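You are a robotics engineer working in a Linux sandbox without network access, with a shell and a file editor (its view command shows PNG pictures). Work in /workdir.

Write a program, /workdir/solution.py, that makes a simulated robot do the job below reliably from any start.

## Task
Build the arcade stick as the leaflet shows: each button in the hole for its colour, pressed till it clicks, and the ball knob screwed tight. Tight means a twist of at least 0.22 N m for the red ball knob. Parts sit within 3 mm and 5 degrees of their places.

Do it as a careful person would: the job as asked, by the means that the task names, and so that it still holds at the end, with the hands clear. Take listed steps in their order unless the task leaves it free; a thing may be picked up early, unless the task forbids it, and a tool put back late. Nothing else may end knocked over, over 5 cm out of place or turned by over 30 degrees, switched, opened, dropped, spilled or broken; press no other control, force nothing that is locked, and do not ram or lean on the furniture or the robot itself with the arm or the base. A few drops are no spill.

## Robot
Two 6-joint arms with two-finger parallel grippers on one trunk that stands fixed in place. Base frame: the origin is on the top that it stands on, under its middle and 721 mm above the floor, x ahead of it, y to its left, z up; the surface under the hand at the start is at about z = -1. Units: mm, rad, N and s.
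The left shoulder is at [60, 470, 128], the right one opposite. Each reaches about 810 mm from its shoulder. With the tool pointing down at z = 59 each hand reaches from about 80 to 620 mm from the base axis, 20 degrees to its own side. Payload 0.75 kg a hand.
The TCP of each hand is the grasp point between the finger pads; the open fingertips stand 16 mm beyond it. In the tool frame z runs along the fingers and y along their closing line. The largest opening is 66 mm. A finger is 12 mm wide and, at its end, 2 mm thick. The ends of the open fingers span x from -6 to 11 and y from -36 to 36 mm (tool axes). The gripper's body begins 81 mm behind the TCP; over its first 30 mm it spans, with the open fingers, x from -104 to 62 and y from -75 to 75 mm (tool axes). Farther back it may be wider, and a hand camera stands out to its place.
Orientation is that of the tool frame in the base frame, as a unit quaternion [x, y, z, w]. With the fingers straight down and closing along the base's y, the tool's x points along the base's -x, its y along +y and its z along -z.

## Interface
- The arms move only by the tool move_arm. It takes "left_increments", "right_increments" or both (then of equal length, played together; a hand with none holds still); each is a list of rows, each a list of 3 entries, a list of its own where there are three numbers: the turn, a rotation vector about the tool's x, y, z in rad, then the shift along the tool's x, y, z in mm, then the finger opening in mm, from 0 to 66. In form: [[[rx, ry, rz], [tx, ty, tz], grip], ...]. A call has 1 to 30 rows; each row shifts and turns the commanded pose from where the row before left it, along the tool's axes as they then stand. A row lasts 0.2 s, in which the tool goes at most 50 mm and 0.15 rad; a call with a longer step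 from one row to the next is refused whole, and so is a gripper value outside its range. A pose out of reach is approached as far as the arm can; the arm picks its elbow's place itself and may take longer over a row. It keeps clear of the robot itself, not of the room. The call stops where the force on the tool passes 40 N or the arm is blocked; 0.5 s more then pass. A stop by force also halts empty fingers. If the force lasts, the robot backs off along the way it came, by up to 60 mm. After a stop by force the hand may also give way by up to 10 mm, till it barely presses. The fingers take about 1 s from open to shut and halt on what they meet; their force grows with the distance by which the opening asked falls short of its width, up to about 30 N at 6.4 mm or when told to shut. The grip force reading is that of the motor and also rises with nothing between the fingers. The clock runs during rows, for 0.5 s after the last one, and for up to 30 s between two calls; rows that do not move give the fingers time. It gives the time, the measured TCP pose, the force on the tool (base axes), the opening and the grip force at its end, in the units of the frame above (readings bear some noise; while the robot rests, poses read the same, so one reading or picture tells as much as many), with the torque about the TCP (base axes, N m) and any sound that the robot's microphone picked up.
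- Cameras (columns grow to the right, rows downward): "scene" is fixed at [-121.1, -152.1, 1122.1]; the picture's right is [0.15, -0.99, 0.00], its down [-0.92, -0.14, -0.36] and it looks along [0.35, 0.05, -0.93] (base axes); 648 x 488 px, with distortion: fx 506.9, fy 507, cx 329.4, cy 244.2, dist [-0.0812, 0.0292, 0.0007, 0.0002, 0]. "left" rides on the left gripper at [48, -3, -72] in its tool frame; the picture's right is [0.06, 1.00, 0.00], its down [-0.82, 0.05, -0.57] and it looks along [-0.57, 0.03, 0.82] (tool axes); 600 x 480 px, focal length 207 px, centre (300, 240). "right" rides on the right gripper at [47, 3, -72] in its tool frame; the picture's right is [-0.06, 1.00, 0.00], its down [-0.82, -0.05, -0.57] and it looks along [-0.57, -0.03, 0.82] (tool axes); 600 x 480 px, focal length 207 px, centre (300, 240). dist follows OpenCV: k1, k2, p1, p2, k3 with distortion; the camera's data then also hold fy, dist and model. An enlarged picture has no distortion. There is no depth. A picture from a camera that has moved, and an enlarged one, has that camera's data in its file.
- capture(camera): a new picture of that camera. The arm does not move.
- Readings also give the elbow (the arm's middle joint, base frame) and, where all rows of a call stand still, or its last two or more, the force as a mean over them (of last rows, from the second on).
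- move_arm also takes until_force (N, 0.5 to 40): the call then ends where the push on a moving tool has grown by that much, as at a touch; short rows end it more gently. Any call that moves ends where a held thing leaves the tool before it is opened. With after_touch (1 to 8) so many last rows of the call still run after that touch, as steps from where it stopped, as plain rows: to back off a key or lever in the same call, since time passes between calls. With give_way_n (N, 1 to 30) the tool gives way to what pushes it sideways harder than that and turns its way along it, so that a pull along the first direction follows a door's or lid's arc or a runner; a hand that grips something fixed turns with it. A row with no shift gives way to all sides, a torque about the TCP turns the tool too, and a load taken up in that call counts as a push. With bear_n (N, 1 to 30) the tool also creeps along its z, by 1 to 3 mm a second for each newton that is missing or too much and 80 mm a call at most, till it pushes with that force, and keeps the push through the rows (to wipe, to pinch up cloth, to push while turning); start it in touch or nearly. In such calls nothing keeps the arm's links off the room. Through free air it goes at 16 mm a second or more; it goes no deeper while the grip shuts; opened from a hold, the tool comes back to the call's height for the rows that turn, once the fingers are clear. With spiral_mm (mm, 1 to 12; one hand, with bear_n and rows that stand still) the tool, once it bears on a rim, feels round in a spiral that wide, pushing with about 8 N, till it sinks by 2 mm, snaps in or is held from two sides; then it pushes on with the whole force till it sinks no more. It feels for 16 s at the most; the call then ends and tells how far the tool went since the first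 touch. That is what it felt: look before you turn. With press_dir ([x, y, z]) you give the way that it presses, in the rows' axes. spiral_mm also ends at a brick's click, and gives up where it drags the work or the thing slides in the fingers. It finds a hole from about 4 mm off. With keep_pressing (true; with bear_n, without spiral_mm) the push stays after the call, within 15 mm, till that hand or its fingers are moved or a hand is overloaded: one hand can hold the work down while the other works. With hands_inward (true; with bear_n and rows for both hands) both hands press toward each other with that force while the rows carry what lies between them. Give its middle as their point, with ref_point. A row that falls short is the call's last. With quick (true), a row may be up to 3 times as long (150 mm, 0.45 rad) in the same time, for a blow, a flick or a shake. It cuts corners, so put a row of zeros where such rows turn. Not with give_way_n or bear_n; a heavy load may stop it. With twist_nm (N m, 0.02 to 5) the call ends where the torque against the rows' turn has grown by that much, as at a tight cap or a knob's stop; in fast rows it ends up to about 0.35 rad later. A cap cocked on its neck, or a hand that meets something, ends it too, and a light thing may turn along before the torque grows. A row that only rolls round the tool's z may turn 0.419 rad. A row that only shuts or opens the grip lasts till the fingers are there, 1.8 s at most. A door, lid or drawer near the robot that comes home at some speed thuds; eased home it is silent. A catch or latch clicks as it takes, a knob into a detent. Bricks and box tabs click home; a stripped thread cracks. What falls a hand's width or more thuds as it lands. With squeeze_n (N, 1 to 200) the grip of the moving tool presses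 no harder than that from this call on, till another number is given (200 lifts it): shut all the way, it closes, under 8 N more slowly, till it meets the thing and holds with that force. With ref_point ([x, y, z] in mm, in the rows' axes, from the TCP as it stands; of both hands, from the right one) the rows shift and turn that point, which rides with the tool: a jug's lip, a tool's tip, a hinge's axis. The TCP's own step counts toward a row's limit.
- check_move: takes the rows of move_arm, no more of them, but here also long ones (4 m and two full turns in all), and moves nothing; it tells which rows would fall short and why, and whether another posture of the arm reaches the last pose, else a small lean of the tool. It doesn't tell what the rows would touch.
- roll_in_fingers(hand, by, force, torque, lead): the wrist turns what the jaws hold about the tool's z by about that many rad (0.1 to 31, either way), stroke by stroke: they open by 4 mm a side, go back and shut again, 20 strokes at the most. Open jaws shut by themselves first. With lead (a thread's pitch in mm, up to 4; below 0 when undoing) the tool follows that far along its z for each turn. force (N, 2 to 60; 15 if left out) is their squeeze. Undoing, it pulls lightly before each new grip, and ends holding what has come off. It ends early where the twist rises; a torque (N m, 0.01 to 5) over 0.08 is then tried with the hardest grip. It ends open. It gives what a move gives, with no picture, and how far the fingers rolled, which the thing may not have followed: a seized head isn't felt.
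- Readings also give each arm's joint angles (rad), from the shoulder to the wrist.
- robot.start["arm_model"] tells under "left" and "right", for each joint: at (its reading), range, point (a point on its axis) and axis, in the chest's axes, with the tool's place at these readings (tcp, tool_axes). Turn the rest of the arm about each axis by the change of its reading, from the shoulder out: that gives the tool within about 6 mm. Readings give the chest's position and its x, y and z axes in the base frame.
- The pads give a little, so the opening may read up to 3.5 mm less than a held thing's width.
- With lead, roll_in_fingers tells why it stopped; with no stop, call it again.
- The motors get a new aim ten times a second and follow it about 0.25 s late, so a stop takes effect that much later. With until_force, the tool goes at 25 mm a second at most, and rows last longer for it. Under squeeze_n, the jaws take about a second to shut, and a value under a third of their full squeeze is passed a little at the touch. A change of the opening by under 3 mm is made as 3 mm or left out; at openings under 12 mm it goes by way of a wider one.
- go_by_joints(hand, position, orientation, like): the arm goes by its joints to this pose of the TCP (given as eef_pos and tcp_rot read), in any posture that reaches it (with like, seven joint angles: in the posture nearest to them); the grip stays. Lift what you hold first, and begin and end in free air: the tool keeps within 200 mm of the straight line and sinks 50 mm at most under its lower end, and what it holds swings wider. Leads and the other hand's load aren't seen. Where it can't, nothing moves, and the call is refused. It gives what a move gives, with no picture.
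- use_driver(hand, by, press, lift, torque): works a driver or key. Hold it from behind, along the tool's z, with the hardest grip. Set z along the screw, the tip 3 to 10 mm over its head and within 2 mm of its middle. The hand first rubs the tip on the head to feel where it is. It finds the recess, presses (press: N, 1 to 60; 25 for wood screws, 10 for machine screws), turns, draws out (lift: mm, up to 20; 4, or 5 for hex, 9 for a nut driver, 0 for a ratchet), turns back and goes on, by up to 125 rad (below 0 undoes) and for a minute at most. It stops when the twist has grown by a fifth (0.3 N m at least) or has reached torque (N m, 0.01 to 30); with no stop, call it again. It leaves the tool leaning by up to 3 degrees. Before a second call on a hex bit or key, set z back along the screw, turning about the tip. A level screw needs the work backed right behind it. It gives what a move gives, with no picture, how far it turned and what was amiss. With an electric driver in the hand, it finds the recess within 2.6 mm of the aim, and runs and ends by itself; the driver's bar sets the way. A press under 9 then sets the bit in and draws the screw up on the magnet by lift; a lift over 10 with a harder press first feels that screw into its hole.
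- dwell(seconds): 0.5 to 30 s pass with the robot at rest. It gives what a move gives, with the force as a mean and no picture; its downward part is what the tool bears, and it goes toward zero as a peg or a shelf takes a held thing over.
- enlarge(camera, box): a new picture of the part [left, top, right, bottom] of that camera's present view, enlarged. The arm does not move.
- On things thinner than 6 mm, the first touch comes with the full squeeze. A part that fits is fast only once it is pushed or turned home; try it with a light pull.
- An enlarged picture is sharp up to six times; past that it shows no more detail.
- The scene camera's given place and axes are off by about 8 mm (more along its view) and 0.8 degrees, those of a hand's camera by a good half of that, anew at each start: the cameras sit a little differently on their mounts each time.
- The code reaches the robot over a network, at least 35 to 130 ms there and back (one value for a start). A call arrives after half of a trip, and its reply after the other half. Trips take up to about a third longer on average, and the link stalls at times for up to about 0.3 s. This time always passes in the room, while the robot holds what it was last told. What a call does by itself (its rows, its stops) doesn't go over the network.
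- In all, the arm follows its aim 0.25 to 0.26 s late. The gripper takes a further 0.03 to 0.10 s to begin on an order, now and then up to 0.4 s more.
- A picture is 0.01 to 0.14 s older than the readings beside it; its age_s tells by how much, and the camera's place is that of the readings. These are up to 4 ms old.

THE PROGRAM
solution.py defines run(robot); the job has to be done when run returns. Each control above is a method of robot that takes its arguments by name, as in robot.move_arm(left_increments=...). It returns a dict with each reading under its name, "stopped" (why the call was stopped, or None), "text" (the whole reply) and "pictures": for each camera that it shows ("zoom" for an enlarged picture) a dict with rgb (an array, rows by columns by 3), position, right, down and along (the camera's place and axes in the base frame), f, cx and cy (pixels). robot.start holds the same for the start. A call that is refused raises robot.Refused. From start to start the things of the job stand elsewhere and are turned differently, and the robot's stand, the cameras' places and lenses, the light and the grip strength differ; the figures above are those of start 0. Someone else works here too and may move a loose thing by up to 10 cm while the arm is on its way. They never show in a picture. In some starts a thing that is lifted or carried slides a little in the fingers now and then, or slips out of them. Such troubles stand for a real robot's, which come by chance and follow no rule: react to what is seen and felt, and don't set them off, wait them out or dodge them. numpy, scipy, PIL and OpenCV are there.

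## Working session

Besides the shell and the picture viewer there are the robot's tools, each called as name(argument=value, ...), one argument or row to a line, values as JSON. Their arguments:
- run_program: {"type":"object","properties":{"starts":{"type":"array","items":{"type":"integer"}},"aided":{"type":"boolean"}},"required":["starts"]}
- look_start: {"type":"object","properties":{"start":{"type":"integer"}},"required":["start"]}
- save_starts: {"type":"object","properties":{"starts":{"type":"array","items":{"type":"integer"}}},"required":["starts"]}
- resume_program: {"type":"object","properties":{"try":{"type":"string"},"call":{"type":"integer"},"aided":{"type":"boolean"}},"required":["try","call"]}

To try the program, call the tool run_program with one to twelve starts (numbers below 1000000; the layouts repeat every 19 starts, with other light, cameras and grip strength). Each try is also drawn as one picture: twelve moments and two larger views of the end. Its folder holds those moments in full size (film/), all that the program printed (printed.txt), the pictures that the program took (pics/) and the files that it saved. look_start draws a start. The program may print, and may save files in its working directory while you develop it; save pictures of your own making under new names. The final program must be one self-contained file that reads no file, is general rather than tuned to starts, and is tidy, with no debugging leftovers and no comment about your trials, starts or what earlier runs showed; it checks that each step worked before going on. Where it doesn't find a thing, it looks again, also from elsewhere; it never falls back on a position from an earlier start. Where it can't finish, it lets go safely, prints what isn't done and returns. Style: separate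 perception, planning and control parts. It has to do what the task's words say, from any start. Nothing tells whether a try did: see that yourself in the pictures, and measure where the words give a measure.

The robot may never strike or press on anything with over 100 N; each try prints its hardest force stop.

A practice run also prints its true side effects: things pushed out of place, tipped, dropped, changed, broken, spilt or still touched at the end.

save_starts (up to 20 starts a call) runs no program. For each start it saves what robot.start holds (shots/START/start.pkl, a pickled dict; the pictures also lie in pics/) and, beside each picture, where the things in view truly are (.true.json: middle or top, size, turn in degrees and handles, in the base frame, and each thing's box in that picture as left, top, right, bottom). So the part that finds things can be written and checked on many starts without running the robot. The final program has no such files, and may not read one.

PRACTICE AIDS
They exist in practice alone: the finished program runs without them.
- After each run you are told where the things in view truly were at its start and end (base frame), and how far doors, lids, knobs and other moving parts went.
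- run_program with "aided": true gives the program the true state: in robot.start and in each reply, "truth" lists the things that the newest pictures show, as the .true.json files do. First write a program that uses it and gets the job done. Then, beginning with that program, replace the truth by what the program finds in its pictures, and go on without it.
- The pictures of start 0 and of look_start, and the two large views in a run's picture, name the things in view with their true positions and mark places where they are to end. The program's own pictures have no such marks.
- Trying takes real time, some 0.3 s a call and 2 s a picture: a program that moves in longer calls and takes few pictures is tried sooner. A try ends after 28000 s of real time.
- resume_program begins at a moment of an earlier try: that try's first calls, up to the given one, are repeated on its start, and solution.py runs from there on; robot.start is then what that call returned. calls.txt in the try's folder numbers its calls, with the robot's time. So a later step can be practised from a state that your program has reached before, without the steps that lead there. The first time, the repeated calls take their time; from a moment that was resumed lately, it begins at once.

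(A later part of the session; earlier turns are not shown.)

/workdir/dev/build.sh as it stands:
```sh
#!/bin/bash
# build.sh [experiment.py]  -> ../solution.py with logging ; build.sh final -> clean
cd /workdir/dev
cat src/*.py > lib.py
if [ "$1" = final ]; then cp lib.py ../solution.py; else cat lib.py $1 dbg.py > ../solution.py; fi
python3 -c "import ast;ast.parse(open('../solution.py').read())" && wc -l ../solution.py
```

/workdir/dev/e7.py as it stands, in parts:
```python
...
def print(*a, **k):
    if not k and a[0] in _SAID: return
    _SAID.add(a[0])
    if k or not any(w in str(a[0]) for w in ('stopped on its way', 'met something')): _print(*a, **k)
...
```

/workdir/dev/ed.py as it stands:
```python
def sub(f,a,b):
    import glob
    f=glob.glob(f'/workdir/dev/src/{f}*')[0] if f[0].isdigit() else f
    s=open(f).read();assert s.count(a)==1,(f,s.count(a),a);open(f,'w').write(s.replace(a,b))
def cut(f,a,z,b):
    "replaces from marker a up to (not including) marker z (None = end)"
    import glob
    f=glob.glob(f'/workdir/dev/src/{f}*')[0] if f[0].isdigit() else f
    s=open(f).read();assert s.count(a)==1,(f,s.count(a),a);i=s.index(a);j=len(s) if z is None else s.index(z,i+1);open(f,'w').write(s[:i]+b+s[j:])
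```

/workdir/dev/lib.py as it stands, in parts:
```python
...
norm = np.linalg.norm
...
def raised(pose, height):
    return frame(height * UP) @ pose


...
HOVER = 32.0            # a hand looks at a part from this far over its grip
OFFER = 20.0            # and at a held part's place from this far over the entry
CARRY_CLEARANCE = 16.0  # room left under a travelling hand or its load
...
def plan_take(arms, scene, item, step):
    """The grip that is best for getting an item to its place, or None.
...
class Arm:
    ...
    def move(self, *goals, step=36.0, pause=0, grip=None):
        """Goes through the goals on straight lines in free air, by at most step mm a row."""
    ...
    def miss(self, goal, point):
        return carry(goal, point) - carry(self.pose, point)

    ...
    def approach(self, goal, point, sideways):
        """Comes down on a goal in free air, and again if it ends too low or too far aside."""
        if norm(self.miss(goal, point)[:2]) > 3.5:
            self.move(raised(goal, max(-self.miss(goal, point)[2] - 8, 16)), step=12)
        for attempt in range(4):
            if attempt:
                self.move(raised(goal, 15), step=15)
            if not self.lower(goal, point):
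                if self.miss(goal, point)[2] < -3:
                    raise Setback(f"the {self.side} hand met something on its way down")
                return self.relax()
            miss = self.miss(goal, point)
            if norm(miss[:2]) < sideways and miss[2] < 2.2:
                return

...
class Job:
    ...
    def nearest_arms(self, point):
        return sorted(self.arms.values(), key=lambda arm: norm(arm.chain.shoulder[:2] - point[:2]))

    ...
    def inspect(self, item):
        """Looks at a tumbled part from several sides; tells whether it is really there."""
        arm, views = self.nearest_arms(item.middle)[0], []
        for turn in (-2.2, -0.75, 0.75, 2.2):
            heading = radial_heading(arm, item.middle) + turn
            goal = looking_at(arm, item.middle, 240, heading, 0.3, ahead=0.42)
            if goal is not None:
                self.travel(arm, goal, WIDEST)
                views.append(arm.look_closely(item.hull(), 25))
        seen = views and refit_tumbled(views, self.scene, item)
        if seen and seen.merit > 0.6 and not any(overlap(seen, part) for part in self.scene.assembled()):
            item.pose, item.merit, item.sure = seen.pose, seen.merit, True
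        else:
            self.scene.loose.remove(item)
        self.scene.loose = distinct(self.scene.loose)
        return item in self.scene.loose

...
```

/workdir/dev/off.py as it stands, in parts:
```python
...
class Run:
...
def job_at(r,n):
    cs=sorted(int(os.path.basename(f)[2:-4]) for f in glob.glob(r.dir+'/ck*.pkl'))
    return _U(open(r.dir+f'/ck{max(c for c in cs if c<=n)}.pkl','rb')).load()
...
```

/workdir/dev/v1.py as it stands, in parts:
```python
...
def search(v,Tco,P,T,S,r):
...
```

View /workdir/dev/t.png

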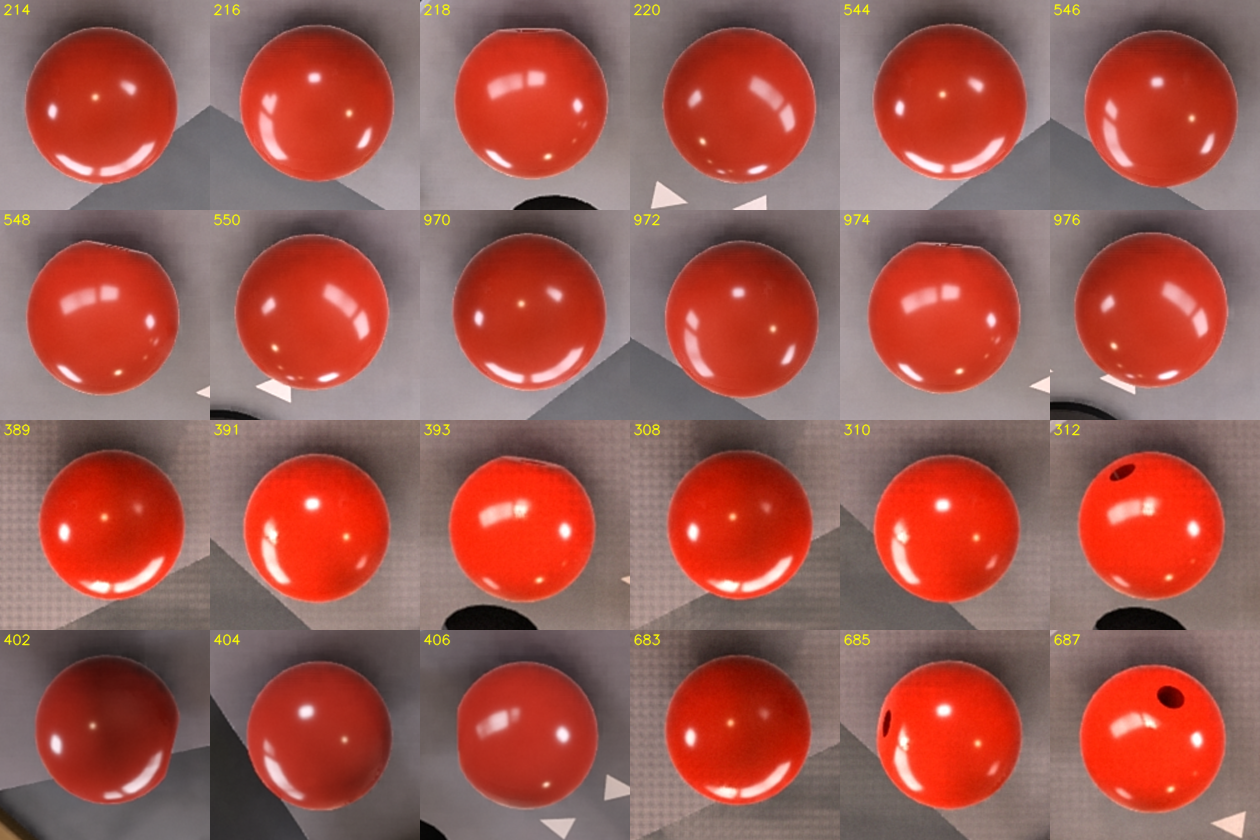

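```bash
cd /workdir/dev; cat e7.py; cat e6.py; cat > q4.py <<'E'
import re,glob,collections,numpy as np
# attempts per approach, from logs: runs of (down+ move)+ down+
C=collections.Counter();bad=[]
for d in sorted(glob.glob('../runs/029_*')+glob.glob('../runs/034_*')):
    L=open(d+'/out.txt').read().split('\n');s=''.join('d' if '  down' in l else 'm' if '  move' in l else 'c' if '] case' in l else 'l' if '] loose' in l else 'x' for l in L)
    for m in re.finditer(r'([clx])m?d+(md+)*',s):
        n=len(re.findall('dm',m.group(0)));C[m.group(1),n]+=1
        if n==3: bad.append((d[8:],m.group(1),L[m.start()][1:5],[re.search(r'err (\[.*?\])',L[m.start()+k.start()]).group(1).replace(' ','') for k in re.finditer('dm',m.group(0))]))
print(sorted(C.items()))
for b in bad: print(*b)
E
python3 q4.py
```

```text
_PLAN = [None]
def _drop(kw):
    "_PLAN = [calls with load to let pass, share of the rows]"
    j = _JOB[0]
    if not j or not _PLAN[0] or not j.active.load: return
    rows = kw.get(j.active.side + '_increments')
    if not rows or not any(norm(r[1]) > .01 for r in rows): return
    _PLAN[0][0] -= 1
    if _PLAN[0][0] >= 0: return
    k = min(int(len(rows) * _PLAN[0][1]), len(rows) - 1); _PLAN[0] = None
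    del rows[k + 2:]
    for r in rows[k:]: r[2] = float(j.active.opening + 6)
    return True
_ci = CaseShape.__init__
CaseShape.__init__ = lambda s, scale, buttons=(): _ci(s, scale)
def _work(job):
    rng = np.random.default_rng(int(job.arms['left'].offsets[1] * 1e6) % 100000)
    for n in STEPS:
        step = job.steps[n]
        _PLAN[0] = [[0, .9], [1, rng.uniform(.1, .8)], [1, 1], [3, .5]][rng.choice([0, 1, 1, 1, 2, 3])]
        try: job.fit(step)
        except Setback as e: print(f'FAILED {e}'); job.withdraw()
    job.done = job.steps
Job.work = _work
_print = print; _SAID = set()
def print(*a, **k):
    if not k and a[0] in _SAID: return
    _SAID.add(a[0])
    if k or not any(w in str(a[0]) for w in ('stopped on its way', 'met something')): _print(*a, **k)
NUDGES = NUDGES[:2]
STEPS = [12, 15]

_PLAN = [None]
def _drop(kw):
    "_PLAN = [calls with load to let pass, share of the rows]"
    j = _JOB[0]
    if not j or not _PLAN[0] or not j.active.load: return
    rows = kw.get(j.active.side + '_increments')
    if not rows or not any(norm(r[1]) > .01 for r in rows): return
    _PLAN[0][0] -= 1
    if _PLAN[0][0] >= 0: return
    k = min(int(len(rows) * _PLAN[0][1]), len(rows) - 1); _PLAN[0] = None
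    del rows[k + 2:]
    for r in rows[k:]: r[2] = float(j.active.opening + 6)
    return True
def _work(job):
    rng = np.random.default_rng(int(job.arms['left'].offsets[1] * 1e6) % 100000)
    for step in job.steps[len(job.done):]:
        ph = rng.choice([0, 1, 1, 1, 2, 3])
        _PLAN[0] = [[0, .9], [1, rng.uniform(.2, .8)], [1, 1], [3, .5]][ph] if rng.random() < (.12 if step.kind.role == 'button' else 1) else None
        try: job.fit(step)
        except Setback as e:
            print('FAILED', e); job.withdraw()
            if step not in job.scene.fitted: job.scene.fitted.append(step)
        job.done.append(step)
Job.work = _work
_print = print; _SAID = set()
def print(*a, **k):
    if not k and a[0] in _SAID: return
    _SAID.add(a[0])
    if k or not any(w in str(a[0]) for w in ('stopped on its way', 'met something')): _print(*a, **k)
[(('c', 0), 253), (('c', 1), 60), (('c', 2), 28), (('c', 3), 51), (('l', 0), 422), (('l', 1), 10), (('l', 2), 1), (('x', 0), 539), (('x', 1), 22), (('x', 2), 10), (('x', 3), 2)]
029_start1 c  110 ['[-0.5,0.9,-1.4]', '[-0.4,1.7,0.1]', '[-1.0,-0.8,-0.6]']
029_start1 c  460 ['[-0.8,-0.3,-0.9]', '[0.5,0.8,0.2]', '[-0.3,-0.9,-0.0]']
029_start13 c   95 ['[-0.4,0.3,-2.3]', '[-0.2,1.3,-1.1]', '[-1.2,1.8,0.6]']
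029_start13 c  604 ['[-0.7,0.6,0.7]', '[-0.3,1.2,0.8]', '[0.1,1.3,0.3]']
029_start15 c  100 ['[-1.0,-0.1,-0.5]', '[-0.7,1.3,-0.5]', '[-0.9,0.3,-4.1]']
029_start16 c   72 ['[0.2,1.0,-0.9]', '[-0.5,0.9,-1.5]', '[-1.0,0.8,-1.1]']
029_start16 c  371 ['[-0.9,-2.7,0.3]', '[-1.5,-0.6,-1.0]', '[-0.5,-2.0,0.7]']
029_start16 c  517 ['[-0.0,1.3,-0.6]', '[-1.0,0.9,0.9]', '[0.8,-0.6,-0.2]']
029_start16 c  554 ['[1.4,1.6,-0.1]', '[-1.1,1.6,0.2]', '[-0.3,1.5,-0.8]']
029_start17 c  335 ['[-0.3,-0.8,-1.7]', '[-0.5,-0.9,-0.3]', '[-1.1,0.1,-0.4]']
029_start23 c   66 ['[-1.2,-0.6,1.0]', '[0.3,0.9,-0.0]', '[-0.6,0.5,-6.4]']
029_start23 c  324 ['[-0.8,1.0,0.0]', '[0.5,-0.7,0.5]', '[-0.2,-0.5,-3.5]']
029_start23 c  576 ['[-1.5,1.2,-2.4]', '[0.5,1.5,-2.3]', '[-1.4,-0.1,-1.1]']
029_start27 c  106 ['[-0.1,2.3,0.3]', '[-1.2,1.7,-3.7]', '[-1.4,1.5,0.1]']
029_start27 c  231 ['[-0.6,-0.5,-3.4]', '[-0.7,-1.0,0.1]', '[-1.2,0.4,0.7]']
029_start27 c  346 ['[1.0,0.6,0.6]', '[-1.1,-0.4,0.3]', '[0.7,-1.8,-0.0]']
029_start27 c  563 ['[0.4,1.6,-1.6]', '[0.4,0.8,-2.9]', '[-0.9,-0.7,0.4]']
029_start32 c   66 ['[-1.1,1.6,0.3]', '[-2.7,4.7,-2.9]', '[-0.4,0.8,0.8]']
029_start32 c  403 ['[-1.8,-1.3,-1.7]', '[1.2,-0.7,-0.3]', '[-0.5,-0.7,0.3]']
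029_start35 c  106 ['[-0.9,-0.3,-0.3]', '[-0.7,1.8,-3.8]', '[-0.2,-0.1,-6.3]']
029_start35 c  160 ['[0.2,1.2,0.6]', '[-0.8,1.5,-1.7]', '[-0.9,0.8,-0.6]']
029_start5 c   67 ['[-0.8,0.7,-0.0]', '[-1.1,1.5,-0.3]', '[0.0,-0.8,-3.4]']
029_start5 c  138 ['[-0.6,-1.2,-0.1]', '[-1.2,-1.7,-4.6]', '[-0.9,-1.3,0.2]']
029_start8 c   66 ['[-1.2,0.4,-1.1]', '[-1.7,4.0,-0.0]', '[-0.8,1.0,-5.2]']
029_start8 c  179 ['[-1.9,-2.1,-1.8]', '[-2.0,-2.8,-3.1]', '[-2.4,-2.9,0.6]']
029_start8 c  283 ['[-1.4,-2.0,-1.2]', '[-2.9,-5.2,-2.7]', '[-0.5,-1.6,-3.9]']
029_start8 c  552 ['[-0.9,0.7,-2.6]', '[1.0,0.6,0.5]', '[-1.1,-0.1,-2.7]']
034_start100 c  126 ['[-0.5,-1.4,-3.3]', '[-1.1,-1.7,-0.4]', '[-1.2,-1.3,-0.6]']
034_start100 x  148 ['[-0.5,-1.3,-3.5]', '[-1.8,-1.0,-4.4]', '[-1.3,-0.3,-2.9]']
034_start100 c  305 ['[-0.1,1.1,0.7]', '[1.1,-0.6,-0.2]', '[-1.8,-1.3,0.0]']
034_start100 c  587 ['[-1.1,2.5,-0.5]', '[-1.1,2.0,-1.2]', '[1.9,1.6,0.5]']
034_start100 c  681 ['[-1.4,0.8,-1.1]', '[0.3,-1.0,0.1]', '[-0.7,0.7,-0.8]']
034_start101 c   97 ['[-0.2,1.1,-1.2]', '[-0.9,2.9,-0.9]', '[-0.7,1.9,-2.5]']
034_start101 c  236 ['[0.6,0.9,0.3]', '[-1.4,-3.8,-1.6]', '[-0.6,-1.1,0.4]']
034_start102 c  200 ['[-1.1,-1.0,-0.7]', '[-1.2,-0.3,0.9]', '[-0.3,0.0,-6.4]']
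034_start102 c  338 ['[-0.9,-0.3,-0.6]', '[-0.1,-1.7,-3.6]', '[-1.3,-1.4,-0.9]']
034_start103 c   66 ['[-0.7,0.6,-1.8]', '[-1.3,2.2,-0.8]', '[-1.0,1.3,-2.5]']
034_start103 c  110 ['[0.0,1.0,-0.4]', '[-1.1,1.1,0.2]', '[-2.0,3.7,-2.0]']
034_start103 c  384 ['[-0.7,-1.0,-0.8]', '[-1.4,0.4,0.2]', '[-0.6,-0.9,-0.5]']
034_start103 c  424 ['[-1.3,0.9,-1.9]', '[-0.1,-1.6,-0.2]', '[0.9,-0.2,-1.0]']
034_start103 c  464 ['[-1.2,-0.5,-2.0]', '[-0.3,-1.5,-0.8]', '[-0.7,-0.1,-2.8]']
034_start103 c  507 ['[-0.8,-0.3,0.2]', '[-1.2,-2.4,-1.1]', '[-0.6,-1.0,0.0]']
034_start103 c  586 ['[-2.5,4.8,-3.6]', '[0.3,0.9,0.5]', '[-2.3,2.3,-2.6]']
034_start103 c  602 ['[-0.4,2.3,-0.1]', '[-1.8,2.9,-1.1]', '[-0.6,1.6,-1.3]']
034_start105 c  132 ['[-0.9,1.0,-0.0]', '[-2.2,2.8,-1.3]', '[-2.5,3.6,0.7]']
034_start105 c  197 ['[-2.0,-2.3,0.9]', '[-0.8,-0.4,-4.5]', '[-2.0,-0.7,-0.1]']
034_start105 x  293 ['[-1.5,-2.3,-8.8]', '[-0.6,-0.3,-6.1]', '[-2.1,-4.4,-7.0]']
034_start107 c   67 ['[-0.4,1.3,0.0]', '[-1.8,2.1,-1.0]', '[-0.2,-0.4,-2.8]']
034_start107 c  112 ['[-1.1,1.6,-2.8]', '[-0.5,2.2,-2.0]', '[-1.2,0.1,0.3]']
034_start108 c   96 ['[-0.9,-0.0,-0.1]', '[-1.9,3.4,-2.1]', '[-0.9,1.0,-1.8]']
034_start111 c  212 ['[-1.2,-0.2,-0.2]', '[-1.0,-0.9,0.8]', '[1.2,-0.3,-1.1]']
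034_start111 c  264 ['[-1.6,0.5,0.5]', '[0.8,-0.8,-0.4]', '[-0.9,0.7,0.2]']
034_start111 c  405 ['[1.2,-0.4,-1.8]', '[1.7,0.3,-0.4]', '[-1.0,-0.2,-0.8]']
```

```bash
cd /workdir/dev && cat > q4.py <<'E'
import re,glob,collections,sys,numpy as np
E=collections.defaultdict(list);C=collections.Counter()
for d in sorted(sum((glob.glob(f'../runs/{p}_*') for p in sys.argv[1:]),[])):
    L=open(d+'/out.txt').read().split('\n');s=''.join('d' if '  down' in l else 'm' if '  move' in l else 'c' if '] case' in l else 'l' if '] loose' in l else 'x' for l in L)
    for m in re.finditer(r'([clx])m?d+(md+)*',s):
        C[m.group(1),len(re.findall('dm',m.group(0)))]+=1
        for a,k in enumerate(re.finditer('d+',m.group(0))):
            for i in range(len(k.group(0))):
                e=eval(re.search(r'err (\[.*?\])',L[m.start()+k.start()+i]).group(1));E[m.group(1),min(a,1),i].append((np.hypot(*e[:2]),e[2]))
                if e[2]<1: break
for k,v in sorted(E.items()):
    v=np.array(v)
    if len(v)>5: print(k,len(v),np.percentile(v[:,0],[25,50,75,90,99]).round(1),'<0.8:',(v[:,0]<.8).mean().round(2))
print(sorted(C.items()))
E
python3 q4.py 029 034; ./lg 034_start105 288 312; ./lg 029_start8 281 300
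```

```text
('c', 0, 0) 392 [0.7 1.2 1.8 2.5 4.3] <0.8: 0.31
('c', 0, 1) 390 [0.5 0.7 1.1 1.5 2.6] <0.8: 0.52
('c', 0, 2) 247 [0.4 0.6 0.9 1.2 2.6] <0.8: 0.67
('c', 0, 3) 42 [0.4 0.6 1.1 1.4 2.2] <0.8: 0.67
('c', 0, 4) 15 [0.5 0.7 1.3 1.4 1.5] <0.8: 0.53
('c', 1, 0) 269 [1.  1.7 2.5 3.6 5.8] <0.8: 0.16
('c', 1, 1) 267 [0.6 1.1 1.6 2.5 4.4] <0.8: 0.37
('c', 1, 2) 99 [0.4 0.6 1.  1.4 2. ] <0.8: 0.6
('c', 1, 3) 8 [0.4 0.4 0.6 0.8 0.9] <0.8: 0.75
('l', 0, 0) 433 [0.6 0.8 1.3 1.7 3.2] <0.8: 0.47
('l', 0, 1) 433 [0.4 0.6 0.9 1.2 1.8] <0.8: 0.66
('l', 0, 2) 433 [0.4 0.5 0.8 1.1 1.6] <0.8: 0.71
('l', 0, 3) 392 [0.3 0.5 0.8 1.1 1.4] <0.8: 0.76
('l', 0, 4) 321 [0.3 0.5 0.7 0.9 1.4] <0.8: 0.83
('l', 0, 5) 81 [0.3 0.5 0.7 0.9 1.2] <0.8: 0.83
('l', 1, 0) 12 [0.7 1.3 1.5 1.7 2. ] <0.8: 0.33
('l', 1, 1) 12 [0.5 0.7 1.  1.2 1.9] <0.8: 0.67
('l', 1, 2) 10 [0.2 0.7 1.  1.5 1.6] <0.8: 0.5
('x', 0, 0) 573 [0.8 1.3 1.8 2.3 3.9] <0.8: 0.25
('x', 0, 1) 569 [0.4 0.6 0.9 1.3 2.5] <0.8: 0.64
('x', 0, 2) 428 [0.3 0.5 0.8 1.  1.8] <0.8: 0.76
('x', 0, 3) 54 [0.3 0.6 0.8 1.2 1.5] <0.8: 0.72
('x', 0, 4) 21 [0.2 0.4 0.6 0.9 1.4] <0.8: 0.86
('x', 0, 5) 15 [0.2 0.5 0.7 1.1 1.2] <0.8: 0.8
('x', 1, 0) 48 [1.2 1.8 2.6 3.9 5. ] <0.8: 0.15
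('x', 1, 1) 44 [0.6 1.  1.5 2.1 2.7] <0.8: 0.41
('x', 1, 2) 22 [0.4 0.8 1.2 1.4 2. ] <0.8: 0.5
[(('c', 0), 253), (('c', 1), 60), (('c', 2), 28), (('c', 3), 51), (('l', 0), 422), (('l', 1), 10), (('l', 2), 1), (('x', 0), 539), (('x', 1), 22), (('x', 2), 10), (('x', 3), 2)]
288 down 5.8 err [-0.4,-0.8,-3.9] F [8,14,0] foot [-0.4,-0.8,-8.9] 
289 down 4.8 err [-0.5,-1,0.5] F [8,14,1] foot [-0.5,-1,-13.2] 
290 relax F [-3.6,-7.7,-1.6] tip [0.3,-1.1,4.9] 
291 open 40.6 41.0 0.0 tip [-0,-0.8,4.8] 
292 move r [372,19,94] err [0.3,0.9,-2.6] F [3,4,-2] tip [-1.9,-3.4,34.2] 
293 open 6.0 6.0 0.1 tip [-1.8,-3.2,37.6] 
294 move r [374,23,98] err [0.4,0.9,-0.5] F [-2,-6,-0] tip [0.4,0.9,38.8] 
295 down 5.2 err [-1.5,-2.3,-8.8] F [7,11,2] tip [-1.5,-2.3,14.5] {'heard': 'snap'}
296 move r [373,24,105] err [-0.6,1.3,7.4] F [-1,-2,-1] tip [-0.6,1.5,45.7] 
297 down 5.6 err [-0.1,-0.7,10.2] F [7,13,1] tip [-0.1,-0.7,33.6] 
298 down 5.1 err [0,-0.8,4.9] F [8,14,2] tip [0,-0.8,28.2] 
299 down 4.9 err [-0.4,-0.8,6.1] F [4,6,-1] tip [-0.4,-0.8,29.4] 
300 down 6.1 err [-0.6,-0.3,-6.1] F [7,14,1] tip [-0.6,-0.3,17.2] 
301 move r [373,23,96] err [-0.5,0.5,-1.4] F [-4,-9,-2] tip [-0.6,0.5,36.9] 
302 down 6.8 err [-2.1,-4.4,-7] F [3,6,1] tip [-2.1,-4.4,16.3] 
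303 move r [373,22,96] err [-0.1,-0.2,-1.3] F [2,2,2] tip [-0.2,-0.2,37.1] 
304 down 6.9 err [-1.9,-3.8,-8.8] F [5,10,6] tip [-1.9,-3.8,14.5] 
305 down 1.4 err [-1.1,-2.6,1.3] F [5,7,6] tip [-1.1,-2.6,14.4] 
306 down 1.3 err [0.4,0.9,6.3] F [1,3,1] tip [0.4,0.9,19.4] 
307 down 6.3 err [0.1,0.6,1.8] F [-5,-11,-2] tip [0.1,0.6,14.9] 
308 down 1.8 err [-0.1,0.7,1.4] F [2,5,6] tip [-0.1,0.7,14.5] 
309 down 1.4 err [-0.4,0.8,1] F [5,9,13] tip [-0.4,0.8,14.1] 
309 press 33 True F [4.8,9.4,12.7] tip [-0.4,0.8,14.1] 
310 relax F [-2,-3.9,2.6] tip [-0.4,0.8,14.2] 
311 move r [374,21,92] err [0.2,-1.2,-3.1] F [-6,-10,-2] tip [0.1,-1.2,33] 
311 === STEP 6 large blue button ck 311
311 take right [362.1,-209.9,2.8] heading 70.7 lean 0.2
281 move r [334,17,87] err [-0.5,-1.7,0.6] F [-6,-10,-2] foot [-0.5,-1.7,20.6] 
282 held 282 0.96 waist [3,-0,8.2] tilt [1.2,-0.4] open 29.7
283 case 283 (277,241,[0.1,0.5,0.4,-0.3,0.6,1])
284 down 5.8 err [-1.5,-1.4,11.2] F [2,2,2] foot [-1.5,-1.4,13.7] 
285 down 5.6 err [-0.9,-0.9,3.5] F [2,2,3] foot [-0.9,-0.9,6] 
286 down 3.5 err [-1.4,-2,-1.2] F [1,2,2] foot [-1.4,-2,1.3] 
287 move r [336,18,83] err [0.5,-1.5,-1.2] F [-5,-11,-3] foot [0.5,-1.4,16.3] 
288 down 6.9 err [-1.8,-4.9,1.8] F [1,-1,2] foot [-1.8,-4.9,4.3] 
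289 down 1.8 err [-2.9,-5.2,-2.7] F [1,1,10] foot [-2.9,-5.2,-0.2] 
290 move r [335,19,81] err [-0.1,-0.3,-3.3] F [-1,-0,-3] foot [-0.1,-0.4,14.2] 
291 down 5.8 err [-1.3,-2.5,4.8] F [6,11,0] foot [-1.3,-2.5,7.3] 
292 down 4.8 err [-0.8,-1.8,2.2] F [2,3,1] foot [-0.8,-1.8,4.7] 
293 down 2.2 err [-0.5,-1.6,-3.9] F [1,2,1] foot [-0.5,-1.6,-1.4] 
294 move r [335,19,84] err [0.1,-0.4,-1] F [-0,-0,-3] foot [0.2,-0.5,16.5] 
295 down 7.0 err [-1.4,-3.1,5.9] F [7,13,1] foot [-1.4,-3.1,8.4] 
296 down 5.9 err [-2.6,-2.6,2] F [1,3,2] foot [-2.6,-2.6,4.5] 
297 down 2.0 err [-1.8,-2.4,-1] F [-4,-5,0] foot [-1.8,-2.4,1.5] 
298 down 6.5 err [0.3,0.3,-0.2] F [1,3,3] foot [0.3,0.3,-5.2] 
299 down 6.4 err [0.3,0.4,-0.2] F [0,3,2] foot [0.3,0.4,-11.8] 
300 relax F [3.5,5.9,0.3] tip [0.5,-0.9,1.6] 
```

```bash
cd /workdir/dev && python3 - <<'E'
from ed import *
sub('40','''            self.move(raised(goal, max(-self.miss(goal, point)[2] - 8, 16)), step=12)
        for attempt in range(4):
            if attempt:
                self.move(raised(goal, 15), step=15)
''','''            self.move(raised(goal, max(-self.miss(goal, point)[2] - 8, 18)), step=12)
        for attempt in range(5):
            if attempt:
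                self.move(raised(goal, 23), step=15)
''')
sub('40','''norm(miss[:2]) < sideways and''','''norm(miss[:2]) < sideways + 0.15 * attempt and''')
sub('30','OFFER = 20.0 ','OFFER = 26.0 ')
sub('50','''        if seen and seen.merit > 0.6 and''','''        if seen and seen.merit > 0.5 and''')
E
./build.sh; cat > q5.py <<'E'
from off import *
n=0
for d in sorted(glob.glob('../runs/029_*')+glob.glob('../runs/034_*')):
    r=Run(os.path.basename(d))
    for c in sorted(int(os.path.basename(f)[2:-4]) for f in glob.glob(d+'/ck*.pkl')):
        j=job_at(r,c);k=len(j.done);st=j.steps[k]
        if k not in(1,3,5,12,13,14,15): continue
        it=[i for i in j.scene.loose if i.kind is st.kind]
        if not it: continue
        o=[]
        for lib.OFFER in(20.,26.):
            g=plan_take(j.nearest_arms(it[0].middle),j.scene,it[0],st);o.append(g and (g.arm.side,g.lean))
        n+=1
        if o[0]!=o[1]: print(d,k,o)
print(n)
E
time python3 q5.py
```

```text
2194 ../solution.py
168
real	1m52.830s
user	1m52.634s
sys	0m0.119s
```

```bash
cd /workdir/dev && sed -i 's/^STEPS = .*/STEPS = [15]/' e7.py && ./build.sh e7.py
```

```text
2226 ../solution.py
```

run_program(
  starts=[10,11,12,14,18,19],
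  aided=true,
)

```text
start 10: the program ran to its end; ended at 301 s after 220 calls; force stops 0; side effects: none; picture: runs/035_start10/film.png
truly, at the start (base frame, mm): arcade stick case middle [338.0, 29.0, 42.0], turned -57.0 degrees; wrist rest middle [384.0, 337.0, 11.0], turned -81.0 degrees; dust washer middle [318.0, 275.0, 12.0], turned -81.0 degrees; shaft sleeve middle [309.0, 330.0, 19.0], turned -81.0 degrees; small white button middle [225.0, 286.0, 20.0], turned -81.0 degrees; small black button middle [210.0, 381.0, 20.0], turned -81.0 degrees; small black button middle [233.0, 239.0, 20.0], turned -81.0 degrees; small white button middle [217.0, 334.0, 20.0], turned -81.0 degrees; large red button middle [384.0, -336.0, 20.0], turned -81.0 degrees; large yellow button middle [295.0, -221.0, 20.0], turned -81.0 degrees; large blue button middle [442.0, -262.0, 20.0], turned -81.0 degrees; large green button middle [315.0, -347.0, 20.0], turned -81.0 degrees; large blue button middle [363.0, -210.0, 20.0], turned -81.0 degrees; large green button middle [432.0, -198.0, 20.0], turned -81.0 degrees; large red button middle [305.0, -284.0, 20.0], turned -81.0 degrees; large yellow button middle [374.0, -273.0, 20.0], turned -81.0 degrees
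truly, at the end (base frame, mm): arcade stick case middle [338.0, 29.0, 42.0], turned -57.0 degrees; wrist rest middle [383.0, 337.0, 11.0], turned -81.0 degrees; dust washer middle [317.0, 276.0, 12.0], turned -80.0 degrees; shaft sleeve middle [308.0, 330.0, 19.0], turned -81.0 degrees; small white button middle [225.0, 286.0, 20.0], turned -81.0 degrees; small black button middle [209.0, 381.0, 20.0], turned -81.0 degrees; small black button middle [232.0, 239.0, 20.0], turned -81.0 degrees; small white button middle [217.0, 334.0, 20.0], turned -81.0 degrees; large red button middle [384.0, -336.0, 20.0], turned -81.0 degrees; large yellow button middle [295.0, -221.0, 20.0], turned -81.0 degrees; large blue button middle [442.0, -262.0, 20.0], turned -81.0 degrees; large green button middle [315.0, -347.0, 20.0], turned -81.0 degrees; large blue button middle [363.0, -210.0, 20.0], turned -81.0 degrees; large green button middle [432.0, -198.0, 20.0], turned -81.0 degrees; large red button middle [305.0, -284.0, 20.0], turned -81.0 degrees; large yellow button middle [374.0, -273.0, 20.0], turned -81.0 degrees
The arcade stick is built.
calls 221 sim 301.4 real 323 cpu 17

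start 11: the program ran to its end; ended at 583 s after 428 calls; force stops 0; side effects: none; picture: runs/035_start11/film.png
truly, at the start (base frame, mm): arcade stick case middle [224.0, 53.0, 41.0], turned -89.0 degrees; wrist rest middle [395.0, 308.0, 11.0], turned -110.0 degrees; dust washer middle [309.0, 287.0, 12.0], turned -110.0 degrees; shaft sleeve middle [327.0, 338.0, 18.0], turned -110.0 degrees; small white button middle [235.0, 341.0, 19.0], turned -110.0 degrees; small black button middle [267.0, 429.0, 19.0], turned -110.0 degrees; small black button middle [219.0, 297.0, 19.0], turned -110.0 degrees; small white button middle [251.0, 385.0, 19.0], turned -110.0 degrees; large red button middle [133.0, -290.0, 19.0], turned -103.0 degrees; large yellow button middle [91.0, -156.0, 19.0], turned -103.0 degrees; large blue button middle [215.0, -248.0, 19.0], turned -103.0 degrees; large green button middle [64.0, -274.0, 19.0], turned -103.0 degrees; large blue button middle [160.0, -173.0, 19.0], turned -103.0 degrees; large green button middle [229.0, -189.0, 19.0], turned -103.0 degrees; large red button middle [77.0, -215.0, 19.0], turned -103.0 degrees; large yellow button middle [146.0, -231.0, 19.0], turned -103.0 degrees
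truly, at the end (base frame, mm): arcade stick case middle [224.0, 53.0, 41.0], turned -89.0 degrees; wrist rest middle [394.0, 309.0, 11.0], turned -110.0 degrees; dust washer middle [309.0, 287.0, 12.0], turned -110.0 degrees; shaft sleeve middle [327.0, 338.0, 18.0], turned -110.0 degrees; small white button middle [235.0, 341.0, 19.0], turned -110.0 degrees; small black button middle [266.0, 429.0, 19.0], turned -110.0 degrees; small black button middle [213.0, 320.0, 19.0], turned -82.0 degrees; small white button middle [251.0, 385.0, 19.0], turned -110.0 degrees; large red button middle [133.0, -290.0, 19.0], turned -103.0 degrees; large yellow button middle [91.0, -156.0, 19.0], turned -103.0 degrees; large blue button middle [215.0, -248.0, 19.0], turned -103.0 degrees; large green button middle [64.0, -274.0, 19.0], turned -103.0 degrees; large blue button middle [160.0, -173.0, 19.0], turned -103.0 degrees; large green button middle [229.0, -189.0, 19.0], turned -103.0 degrees; large red button middle [77.0, -215.0, 19.0], turned -103.0 degrees; large yellow button middle [146.0, -231.0, 19.0], turned -103.0 degrees
ball knob: it is not in its place
ball knob: it does not go in
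The arcade stick is built.
calls 429 sim 582.7 real 627 cpu 46

start 12: the program ran to its end; ended at 765 s after 626 calls; force stops 0; side effects: none; picture: runs/035_start12/film.png
truly, at the start (base frame, mm): arcade stick case middle [280.0, -25.0, 40.0], turned -80.0 degrees; wrist rest middle [397.0, 300.0, 10.0], turned -89.0 degrees; dust washer middle [325.0, 251.0, 11.0], turned -89.0 degrees; shaft sleeve middle [325.0, 304.0, 17.0], turned -89.0 degrees; small white button middle [238.0, 275.0, 19.0], turned -89.0 degrees; small black button middle [236.0, 367.0, 19.0], turned -89.0 degrees; small black button middle [239.0, 228.0, 19.0], turned -89.0 degrees; small white button middle [237.0, 321.0, 19.0], turned -89.0 degrees; large red button middle [312.0, -360.0, 19.0], turned -90.0 degrees; large yellow button middle [242.0, -246.0, 19.0], turned -90.0 degrees; large blue button middle [382.0, -303.0, 19.0], turned -90.0 degrees; large green button middle [242.0, -360.0, 19.0], turned -90.0 degrees; large blue button middle [312.0, -246.0, 19.0], turned -90.0 degrees; large green button middle [382.0, -246.0, 19.0], turned -90.0 degrees; large red button middle [242.0, -303.0, 19.0], turned -90.0 degrees; large yellow button middle [312.0, -303.0, 19.0], turned -90.0 degrees
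truly, at the end (base frame, mm): arcade stick case middle [280.0, -25.0, 40.0], turned -80.0 degrees; wrist rest middle [396.0, 301.0, 10.0], turned -89.0 degrees; dust washer middle [325.0, 251.0, 11.0], turned -89.0 degrees; shaft sleeve middle [324.0, 304.0, 17.0], turned -89.0 degrees; small white button middle [237.0, 275.0, 19.0], turned -89.0 degrees; small black button middle [235.0, 367.0, 19.0], turned -89.0 degrees; small black button middle [238.0, 228.0, 19.0], turned -89.0 degrees; small white button middle [236.0, 321.0, 19.0], turned -89.0 degrees; large red button middle [312.0, -360.0, 19.0], turned -90.0 degrees; large yellow button middle [242.0, -246.0, 19.0], turned -90.0 degrees; large blue button middle [382.0, -303.0, 19.0], turned -90.0 degrees; large green button middle [242.0, -360.0, 19.0], turned -90.0 degrees; large blue button middle [312.0, -246.0, 19.0], turned -90.0 degrees; large green button middle [382.0, -246.0, 19.0], turned -90.0 degrees; large red button middle [242.0, -303.0, 19.0], turned -90.0 degrees; large yellow button middle [312.0, -303.0, 19.0], turned -90.0 degrees
ball knob: it does not go in
The arcade stick is built.
calls 627 sim 764.8 real 847 cpu 49

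start 14: the program ran to its end; ended at 643 s after 458 calls; force stops 0; side effects: none; picture: runs/035_start14/film.png
truly, at the start (base frame, mm): arcade stick case middle [348.0, -17.0, 43.0], turned -80.0 degrees; wrist rest middle [375.0, 304.0, 11.0], turned -77.0 degrees; dust washer middle [309.0, 235.0, 12.0], turned -77.0 degrees; shaft sleeve middle [296.0, 292.0, 18.0], turned -77.0 degrees; small white button middle [211.0, 241.0, 20.0], turned -77.0 degrees; small black button middle [188.0, 340.0, 20.0], turned -77.0 degrees; small black button middle [222.0, 192.0, 20.0], turned -77.0 degrees; small white button middle [200.0, 290.0, 20.0], turned -77.0 degrees; large red button middle [388.0, -394.0, 20.0], turned -83.0 degrees; large yellow button middle [295.0, -283.0, 20.0], turned -83.0 degrees; large blue button middle [460.0, -325.0, 20.0], turned -83.0 degrees; large green button middle [309.0, -403.0, 20.0], turned -83.0 degrees; large blue button middle [374.0, -274.0, 20.0], turned -83.0 degrees; large green button middle [453.0, -265.0, 20.0], turned -83.0 degrees; large red button middle [302.0, -343.0, 20.0], turned -83.0 degrees; large yellow button middle [381.0, -334.0, 20.0], turned -83.0 degrees
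truly, at the end (base frame, mm): arcade stick case middle [348.0, -17.0, 43.0], turned -80.0 degrees; wrist rest middle [374.0, 305.0, 11.0], turned -77.0 degrees; dust washer middle [309.0, 236.0, 12.0], turned -77.0 degrees; shaft sleeve middle [296.0, 292.0, 18.0], turned -80.0 degrees; small white button middle [210.0, 241.0, 20.0], turned -77.0 degrees; small black button middle [188.0, 340.0, 20.0], turned -77.0 degrees; small black button middle [222.0, 192.0, 20.0], turned -77.0 degrees; small white button middle [199.0, 290.0, 20.0], turned -77.0 degrees; large red button middle [388.0, -394.0, 20.0], turned -83.0 degrees; large yellow button middle [295.0, -283.0, 20.0], turned -83.0 degrees; large blue button middle [460.0, -325.0, 20.0], turned -83.0 degrees; large green button middle [309.0, -403.0, 20.0], turned -83.0 degrees; large blue button middle [374.0, -274.0, 20.0], turned -83.0 degrees; large green button middle [453.0, -265.0, 20.0], turned -83.0 degrees; large red button middle [302.0, -343.0, 20.0], turned -83.0 degrees; large yellow button middle [381.0, -334.0, 20.0], turned -83.0 degrees
ball knob: it does not go in
The arcade stick is built.
calls 459 sim 643.4 real 667 cpu 39

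start 18: the program ran to its end; ended at 385 s after 264 calls; force stops 0; side effects: none; picture: runs/035_start18/film.png
truly, at the start (base frame, mm): arcade stick case middle [213.0, -23.0, 40.0], turned -95.0 degrees; wrist rest middle [254.0, 273.0, 11.0], turned -77.0 degrees; dust washer middle [196.0, 210.0, 12.0], turned -77.0 degrees; shaft sleeve middle [184.0, 261.0, 17.0], turned -77.0 degrees; small white button middle [107.0, 214.0, 19.0], turned -77.0 degrees; small black button middle [86.0, 303.0, 19.0], turned -77.0 degrees; small black button middle [117.0, 170.0, 19.0], turned -77.0 degrees; small white button middle [96.0, 259.0, 19.0], turned -77.0 degrees; large red button middle [305.0, -392.0, 19.0], turned -77.0 degrees; large yellow button middle [207.0, -295.0, 19.0], turned -77.0 degrees; large blue button middle [363.0, -318.0, 19.0], turned -77.0 degrees; large green button middle [234.0, -409.0, 19.0], turned -77.0 degrees; large blue button middle [278.0, -278.0, 19.0], turned -77.0 degrees; large green button middle [349.0, -261.0, 19.0], turned -77.0 degrees; large red button middle [220.0, -352.0, 19.0], turned -77.0 degrees; large yellow button middle [291.0, -335.0, 19.0], turned -77.0 degrees
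truly, at the end (base frame, mm): arcade stick case middle [213.0, -23.0, 40.0], turned -95.0 degrees; wrist rest middle [254.0, 274.0, 11.0], turned -76.0 degrees; dust washer middle [195.0, 211.0, 12.0], turned -76.0 degrees; shaft sleeve middle [183.0, 262.0, 17.0], turned -76.0 degrees; small white button middle [107.0, 215.0, 19.0], turned -76.0 degrees; small black button middle [85.0, 304.0, 19.0], turned -76.0 degrees; small black button middle [117.0, 171.0, 19.0], turned -76.0 degrees; small white button middle [96.0, 259.0, 19.0], turned -76.0 degrees; large red button middle [305.0, -392.0, 19.0], turned -77.0 degrees; large yellow button middle [207.0, -295.0, 19.0], turned -77.0 degrees; large blue button middle [363.0, -318.0, 19.0], turned -77.0 degrees; large green button middle [234.0, -409.0, 19.0], turned -77.0 degrees; large blue button middle [278.0, -278.0, 19.0], turned -77.0 degrees; large green button middle [349.0, -261.0, 19.0], turned -77.0 degrees; large red button middle [220.0, -352.0, 19.0], turned -77.0 degrees; large yellow button middle [291.0, -335.0, 19.0], turned -77.0 degrees
ball knob: it is not in its place
The arcade stick is built.
calls 265 sim 385.0 real 408 cpu 22

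start 19: the program ran to its end; ended at 986 s after 778 calls; force stops 0; side effects: none; picture: runs/035_start19/film.png
truly, at the start (base frame, mm): arcade stick case middle [302.0, 5.0, 43.0], turned -71.0 degrees; wrist rest middle [321.0, 312.0, 14.0], turned -79.0 degrees; dust washer middle [260.0, 252.0, 15.0], turned -79.0 degrees; shaft sleeve middle [250.0, 304.0, 21.0], turned -79.0 degrees; small white button middle [172.0, 260.0, 22.0], turned -79.0 degrees; small black button middle [154.0, 350.0, 22.0], turned -79.0 degrees; small black button middle [180.0, 216.0, 22.0], turned -79.0 degrees; small white button middle [163.0, 305.0, 22.0], turned -79.0 degrees; large red button middle [344.0, -356.0, 22.0], turned -79.0 degrees; large yellow button middle [250.0, -251.0, 22.0], turned -79.0 degrees; large blue button middle [404.0, -283.0, 22.0], turned -79.0 degrees; large green button middle [273.0, -370.0, 22.0], turned -79.0 degrees; large blue button middle [321.0, -237.0, 22.0], turned -79.0 degrees; large green button middle [392.0, -223.0, 22.0], turned -79.0 degrees; large red button middle [261.0, -310.0, 22.0], turned -79.0 degrees; large yellow button middle [333.0, -296.0, 22.0], turned -79.0 degrees
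truly, at the end (base frame, mm): arcade stick case middle [302.0, 5.0, 43.0], turned -71.0 degrees; wrist rest middle [320.0, 313.0, 14.0], turned -79.0 degrees; dust washer middle [260.0, 253.0, 15.0], turned -79.0 degrees; shaft sleeve middle [250.0, 304.0, 21.0], turned -79.0 degrees; small white button middle [171.0, 260.0, 22.0], turned -79.0 degrees; small black button middle [154.0, 350.0, 22.0], turned -79.0 degrees; small black button middle [180.0, 216.0, 22.0], turned -79.0 degrees; small white button middle [162.0, 305.0, 22.0], turned -79.0 degrees; large red button middle [344.0, -356.0, 22.0], turned -79.0 degrees; large yellow button middle [250.0, -251.0, 22.0], turned -79.0 degrees; large blue button middle [404.0, -283.0, 22.0], turned -79.0 degrees; large green button middle [273.0, -370.0, 22.0], turned -79.0 degrees; large blue button middle [321.0, -237.0, 22.0], turned -79.0 degrees; large green button middle [392.0, -223.0, 22.0], turned -79.0 degrees; large red button middle [261.0, -310.0, 22.0], turned -79.0 degrees; large yellow button middle [333.0, -296.0, 22.0], turned -79.0 degrees
ball knob: it is not in its place
ball knob: it does not go in
FAILED gave up on the ball knob
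The arcade stick is built.
calls 779 sim 986.2 real 1077 cpu 87
```

```bash
cd /workdir/dev && ./build.sh; for s in 10 11 12 14 18 19; do echo "-- $s"; W=140 ./lg 035_start$s 0 400 'SETB|insp|take|set down' | sed 's/ball knob//g; s/(.TRUE.*//' | head -14; done
```

```text
2194 ../solution.py
-- 10
52 take left [299.4,383,2] heading -70.0 lean 0.0
63 SETBACK the left arm was stopped on its way
72 inspected [70,72] [('',299,383,2,1,'tilt0.00?'),('',299,384,4,0.68)] 
72 take left [299.2,384,3.9] heading -59.8 lean 0.0
-- 11
52 take left [348.5,388.6,1.2] heading -65.8 lean 0.0
66 SETBACK the left arm was stopped on its way
79 SETBACK it is not in its place
88 take left [254.6,258.4,2.3] heading -87.4 lean 0.0
108 set down [294.6,167.2,42.3] (-42.2,0.0)
125 inspected [121,123,125] [('',295,166,43,1,'tilt0.00?'),('',304,161,66,0.76,'tilt2.13')] 
125 take left [303.5,160.6,66.2] heading -31.8 lean -1.5
141 set down [157.6,6.7,42.3] (-18.1,1.45)
154 inspected [152,154] [('',173,3,57,1,'tilt1.45?'),('',166,-1,42,0.82)] 
154 take left [166.1,-1.2,42.2] heading -87.3 lean 0.0
174 set down [294.5,166.8,42.3] (-42.3,0.0)
184 SETBACK it does not go in
195 inspected [191,193,195] [('',294,168,39,0.98,'tilt0.00?'),('',294,168,42,0.72)] 
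195 take left [294.4,167.6,42.1] heading -42.2 lean 0.0
-- 12
52 take left [321.4,358.3,1.1] heading -63.1 lean 0.0
65 SETBACK the left arm was stopped on its way
74 inspected [72,74] [('',330,347,1,1,'tilt0.00?'),('',329,346,4,0.71)] 
74 take left [329,346.4,4.2] heading -74.7 lean 0.0
94 set down [188.8,75,42.4] (-41.9,0.0)
110 inspected [108,110] [('',189,74,43,1,'tilt0.00?'),('',185,75,42,0.76)] 
110 take left [184.9,74.7,42.4] heading -72.5 lean 0.0
130 set down [188.8,75.1,42.4] (-41.9,0.0)
140 SETBACK it does not go in
149 inspected [147,149] [('',187,82,40,1,'tilt0.00?'),('',187,82,43,0.78)] 
149 take left [186.9,82.4,42.9] heading -51.9 lean 0.0
170 set down [188.8,74.9,42.3] (-41.9,0.0)
185 inspected [183,185] [('',189,74,42,1,'tilt0.00?'),('',170,81,43,0.8)] 
185 take left [169.8,81,42.7] heading -74.2 lean 0.0
-- 14
52 take left [283.8,345.9,-5.3] heading -79.0 lean 0.0
64 SETBACK the left arm was stopped on its way
73 inspected [71,73] [('',328,300,-5,1,'tilt0.00?'),('',339,306,22,0.66,'tilt1.99')] 
73 take left [338.6,306.1,22.1] heading 29.5 lean -1.3
89 set down [258.1,45.5,45.2] (-55,1.45)
105 inspected [101,103,105] [('',268,32,61,1,'tilt1.45?'),('',265,30,63,0.68,'tilt1.67')] 
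105 take left [264.7,30.2,62.7] heading -65.0 lean -1.0
121 set down [258.1,45.5,45.2] (-55,1.45)
136 inspected [132,134,136] [('',269,32,61,1,'tilt1.45?'),('',263,32,44,0.61)] 
136 take left [262.6,32.4,43.7] heading -85.2 lean 0.0
161 set down [250.2,86.8,44.7] (-43.6,0.0)
178 inspected [172,174,176,178] [('',250,87,46,1,'tilt0.00?'),('',249,88,44,0.54)] 
178 take left [248.7,88.4,44.4] heading -93.7 lean 0.0
203 set down [250.4,86.8,44.8] (-43.6,0.0)
-- 18
52 take left [163.2,309.5,2] heading -67.3 lean 0.0
74 SETBACK the left hand met something on its way down
87 SETBACK it is not in its place
99 inspected [95,97,99] [('',177,7,39,1,'tilt1.11?'),('',182,-15,39,0.72,'tilt0.81')] 
99 take left [182.3,-15.5,38.9] heading -85.9 lean -0.5
114 set down [144.6,52.2,40.6] (1.4,0.0)
132 inspected [128,130,132] [('',144,52,42,1,'tilt0.00?'),('',149,49,42,0.68)] 
132 take left [149.5,49.3,42] heading -68.0 lean 0.0
-- 19
52 take left [244,355.5,5.6] heading -61.9 lean 0.0
69 SETBACK the left hand met something on its way down
73 SETBACK the left arm was stopped on its way
86 SETBACK it is not in its place
95 take left [320.5,178.8,-1.2] heading -68.2 lean 0.0
119 set down [334.6,130.6,45.6] (-21,0.0)
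135 inspected [131,133,135] [('',335,130,45,1,'tilt0.00?'),('',334,130,45,0.84)] 
135 take left [334,130.4,45.1] heading -111.1 lean 0.0
160 set down [334.7,130.3,45.7] (-21,0.0)
171 SETBACK it does not go in
184 inspected [178,180,182,184] [('',327,130,43,1,'tilt0.00?'),('',327,130,45,0.86)] 
184 take left [327.2,129.8,45.4] heading -111.9 lean 0.0
214 set down [334.7,130.5,45.5] (-21,0.0)
231 inspected [227,229,231] [('',335,131,46,1,'tilt0.00?'),('',334,127,45,0.9)] 
```

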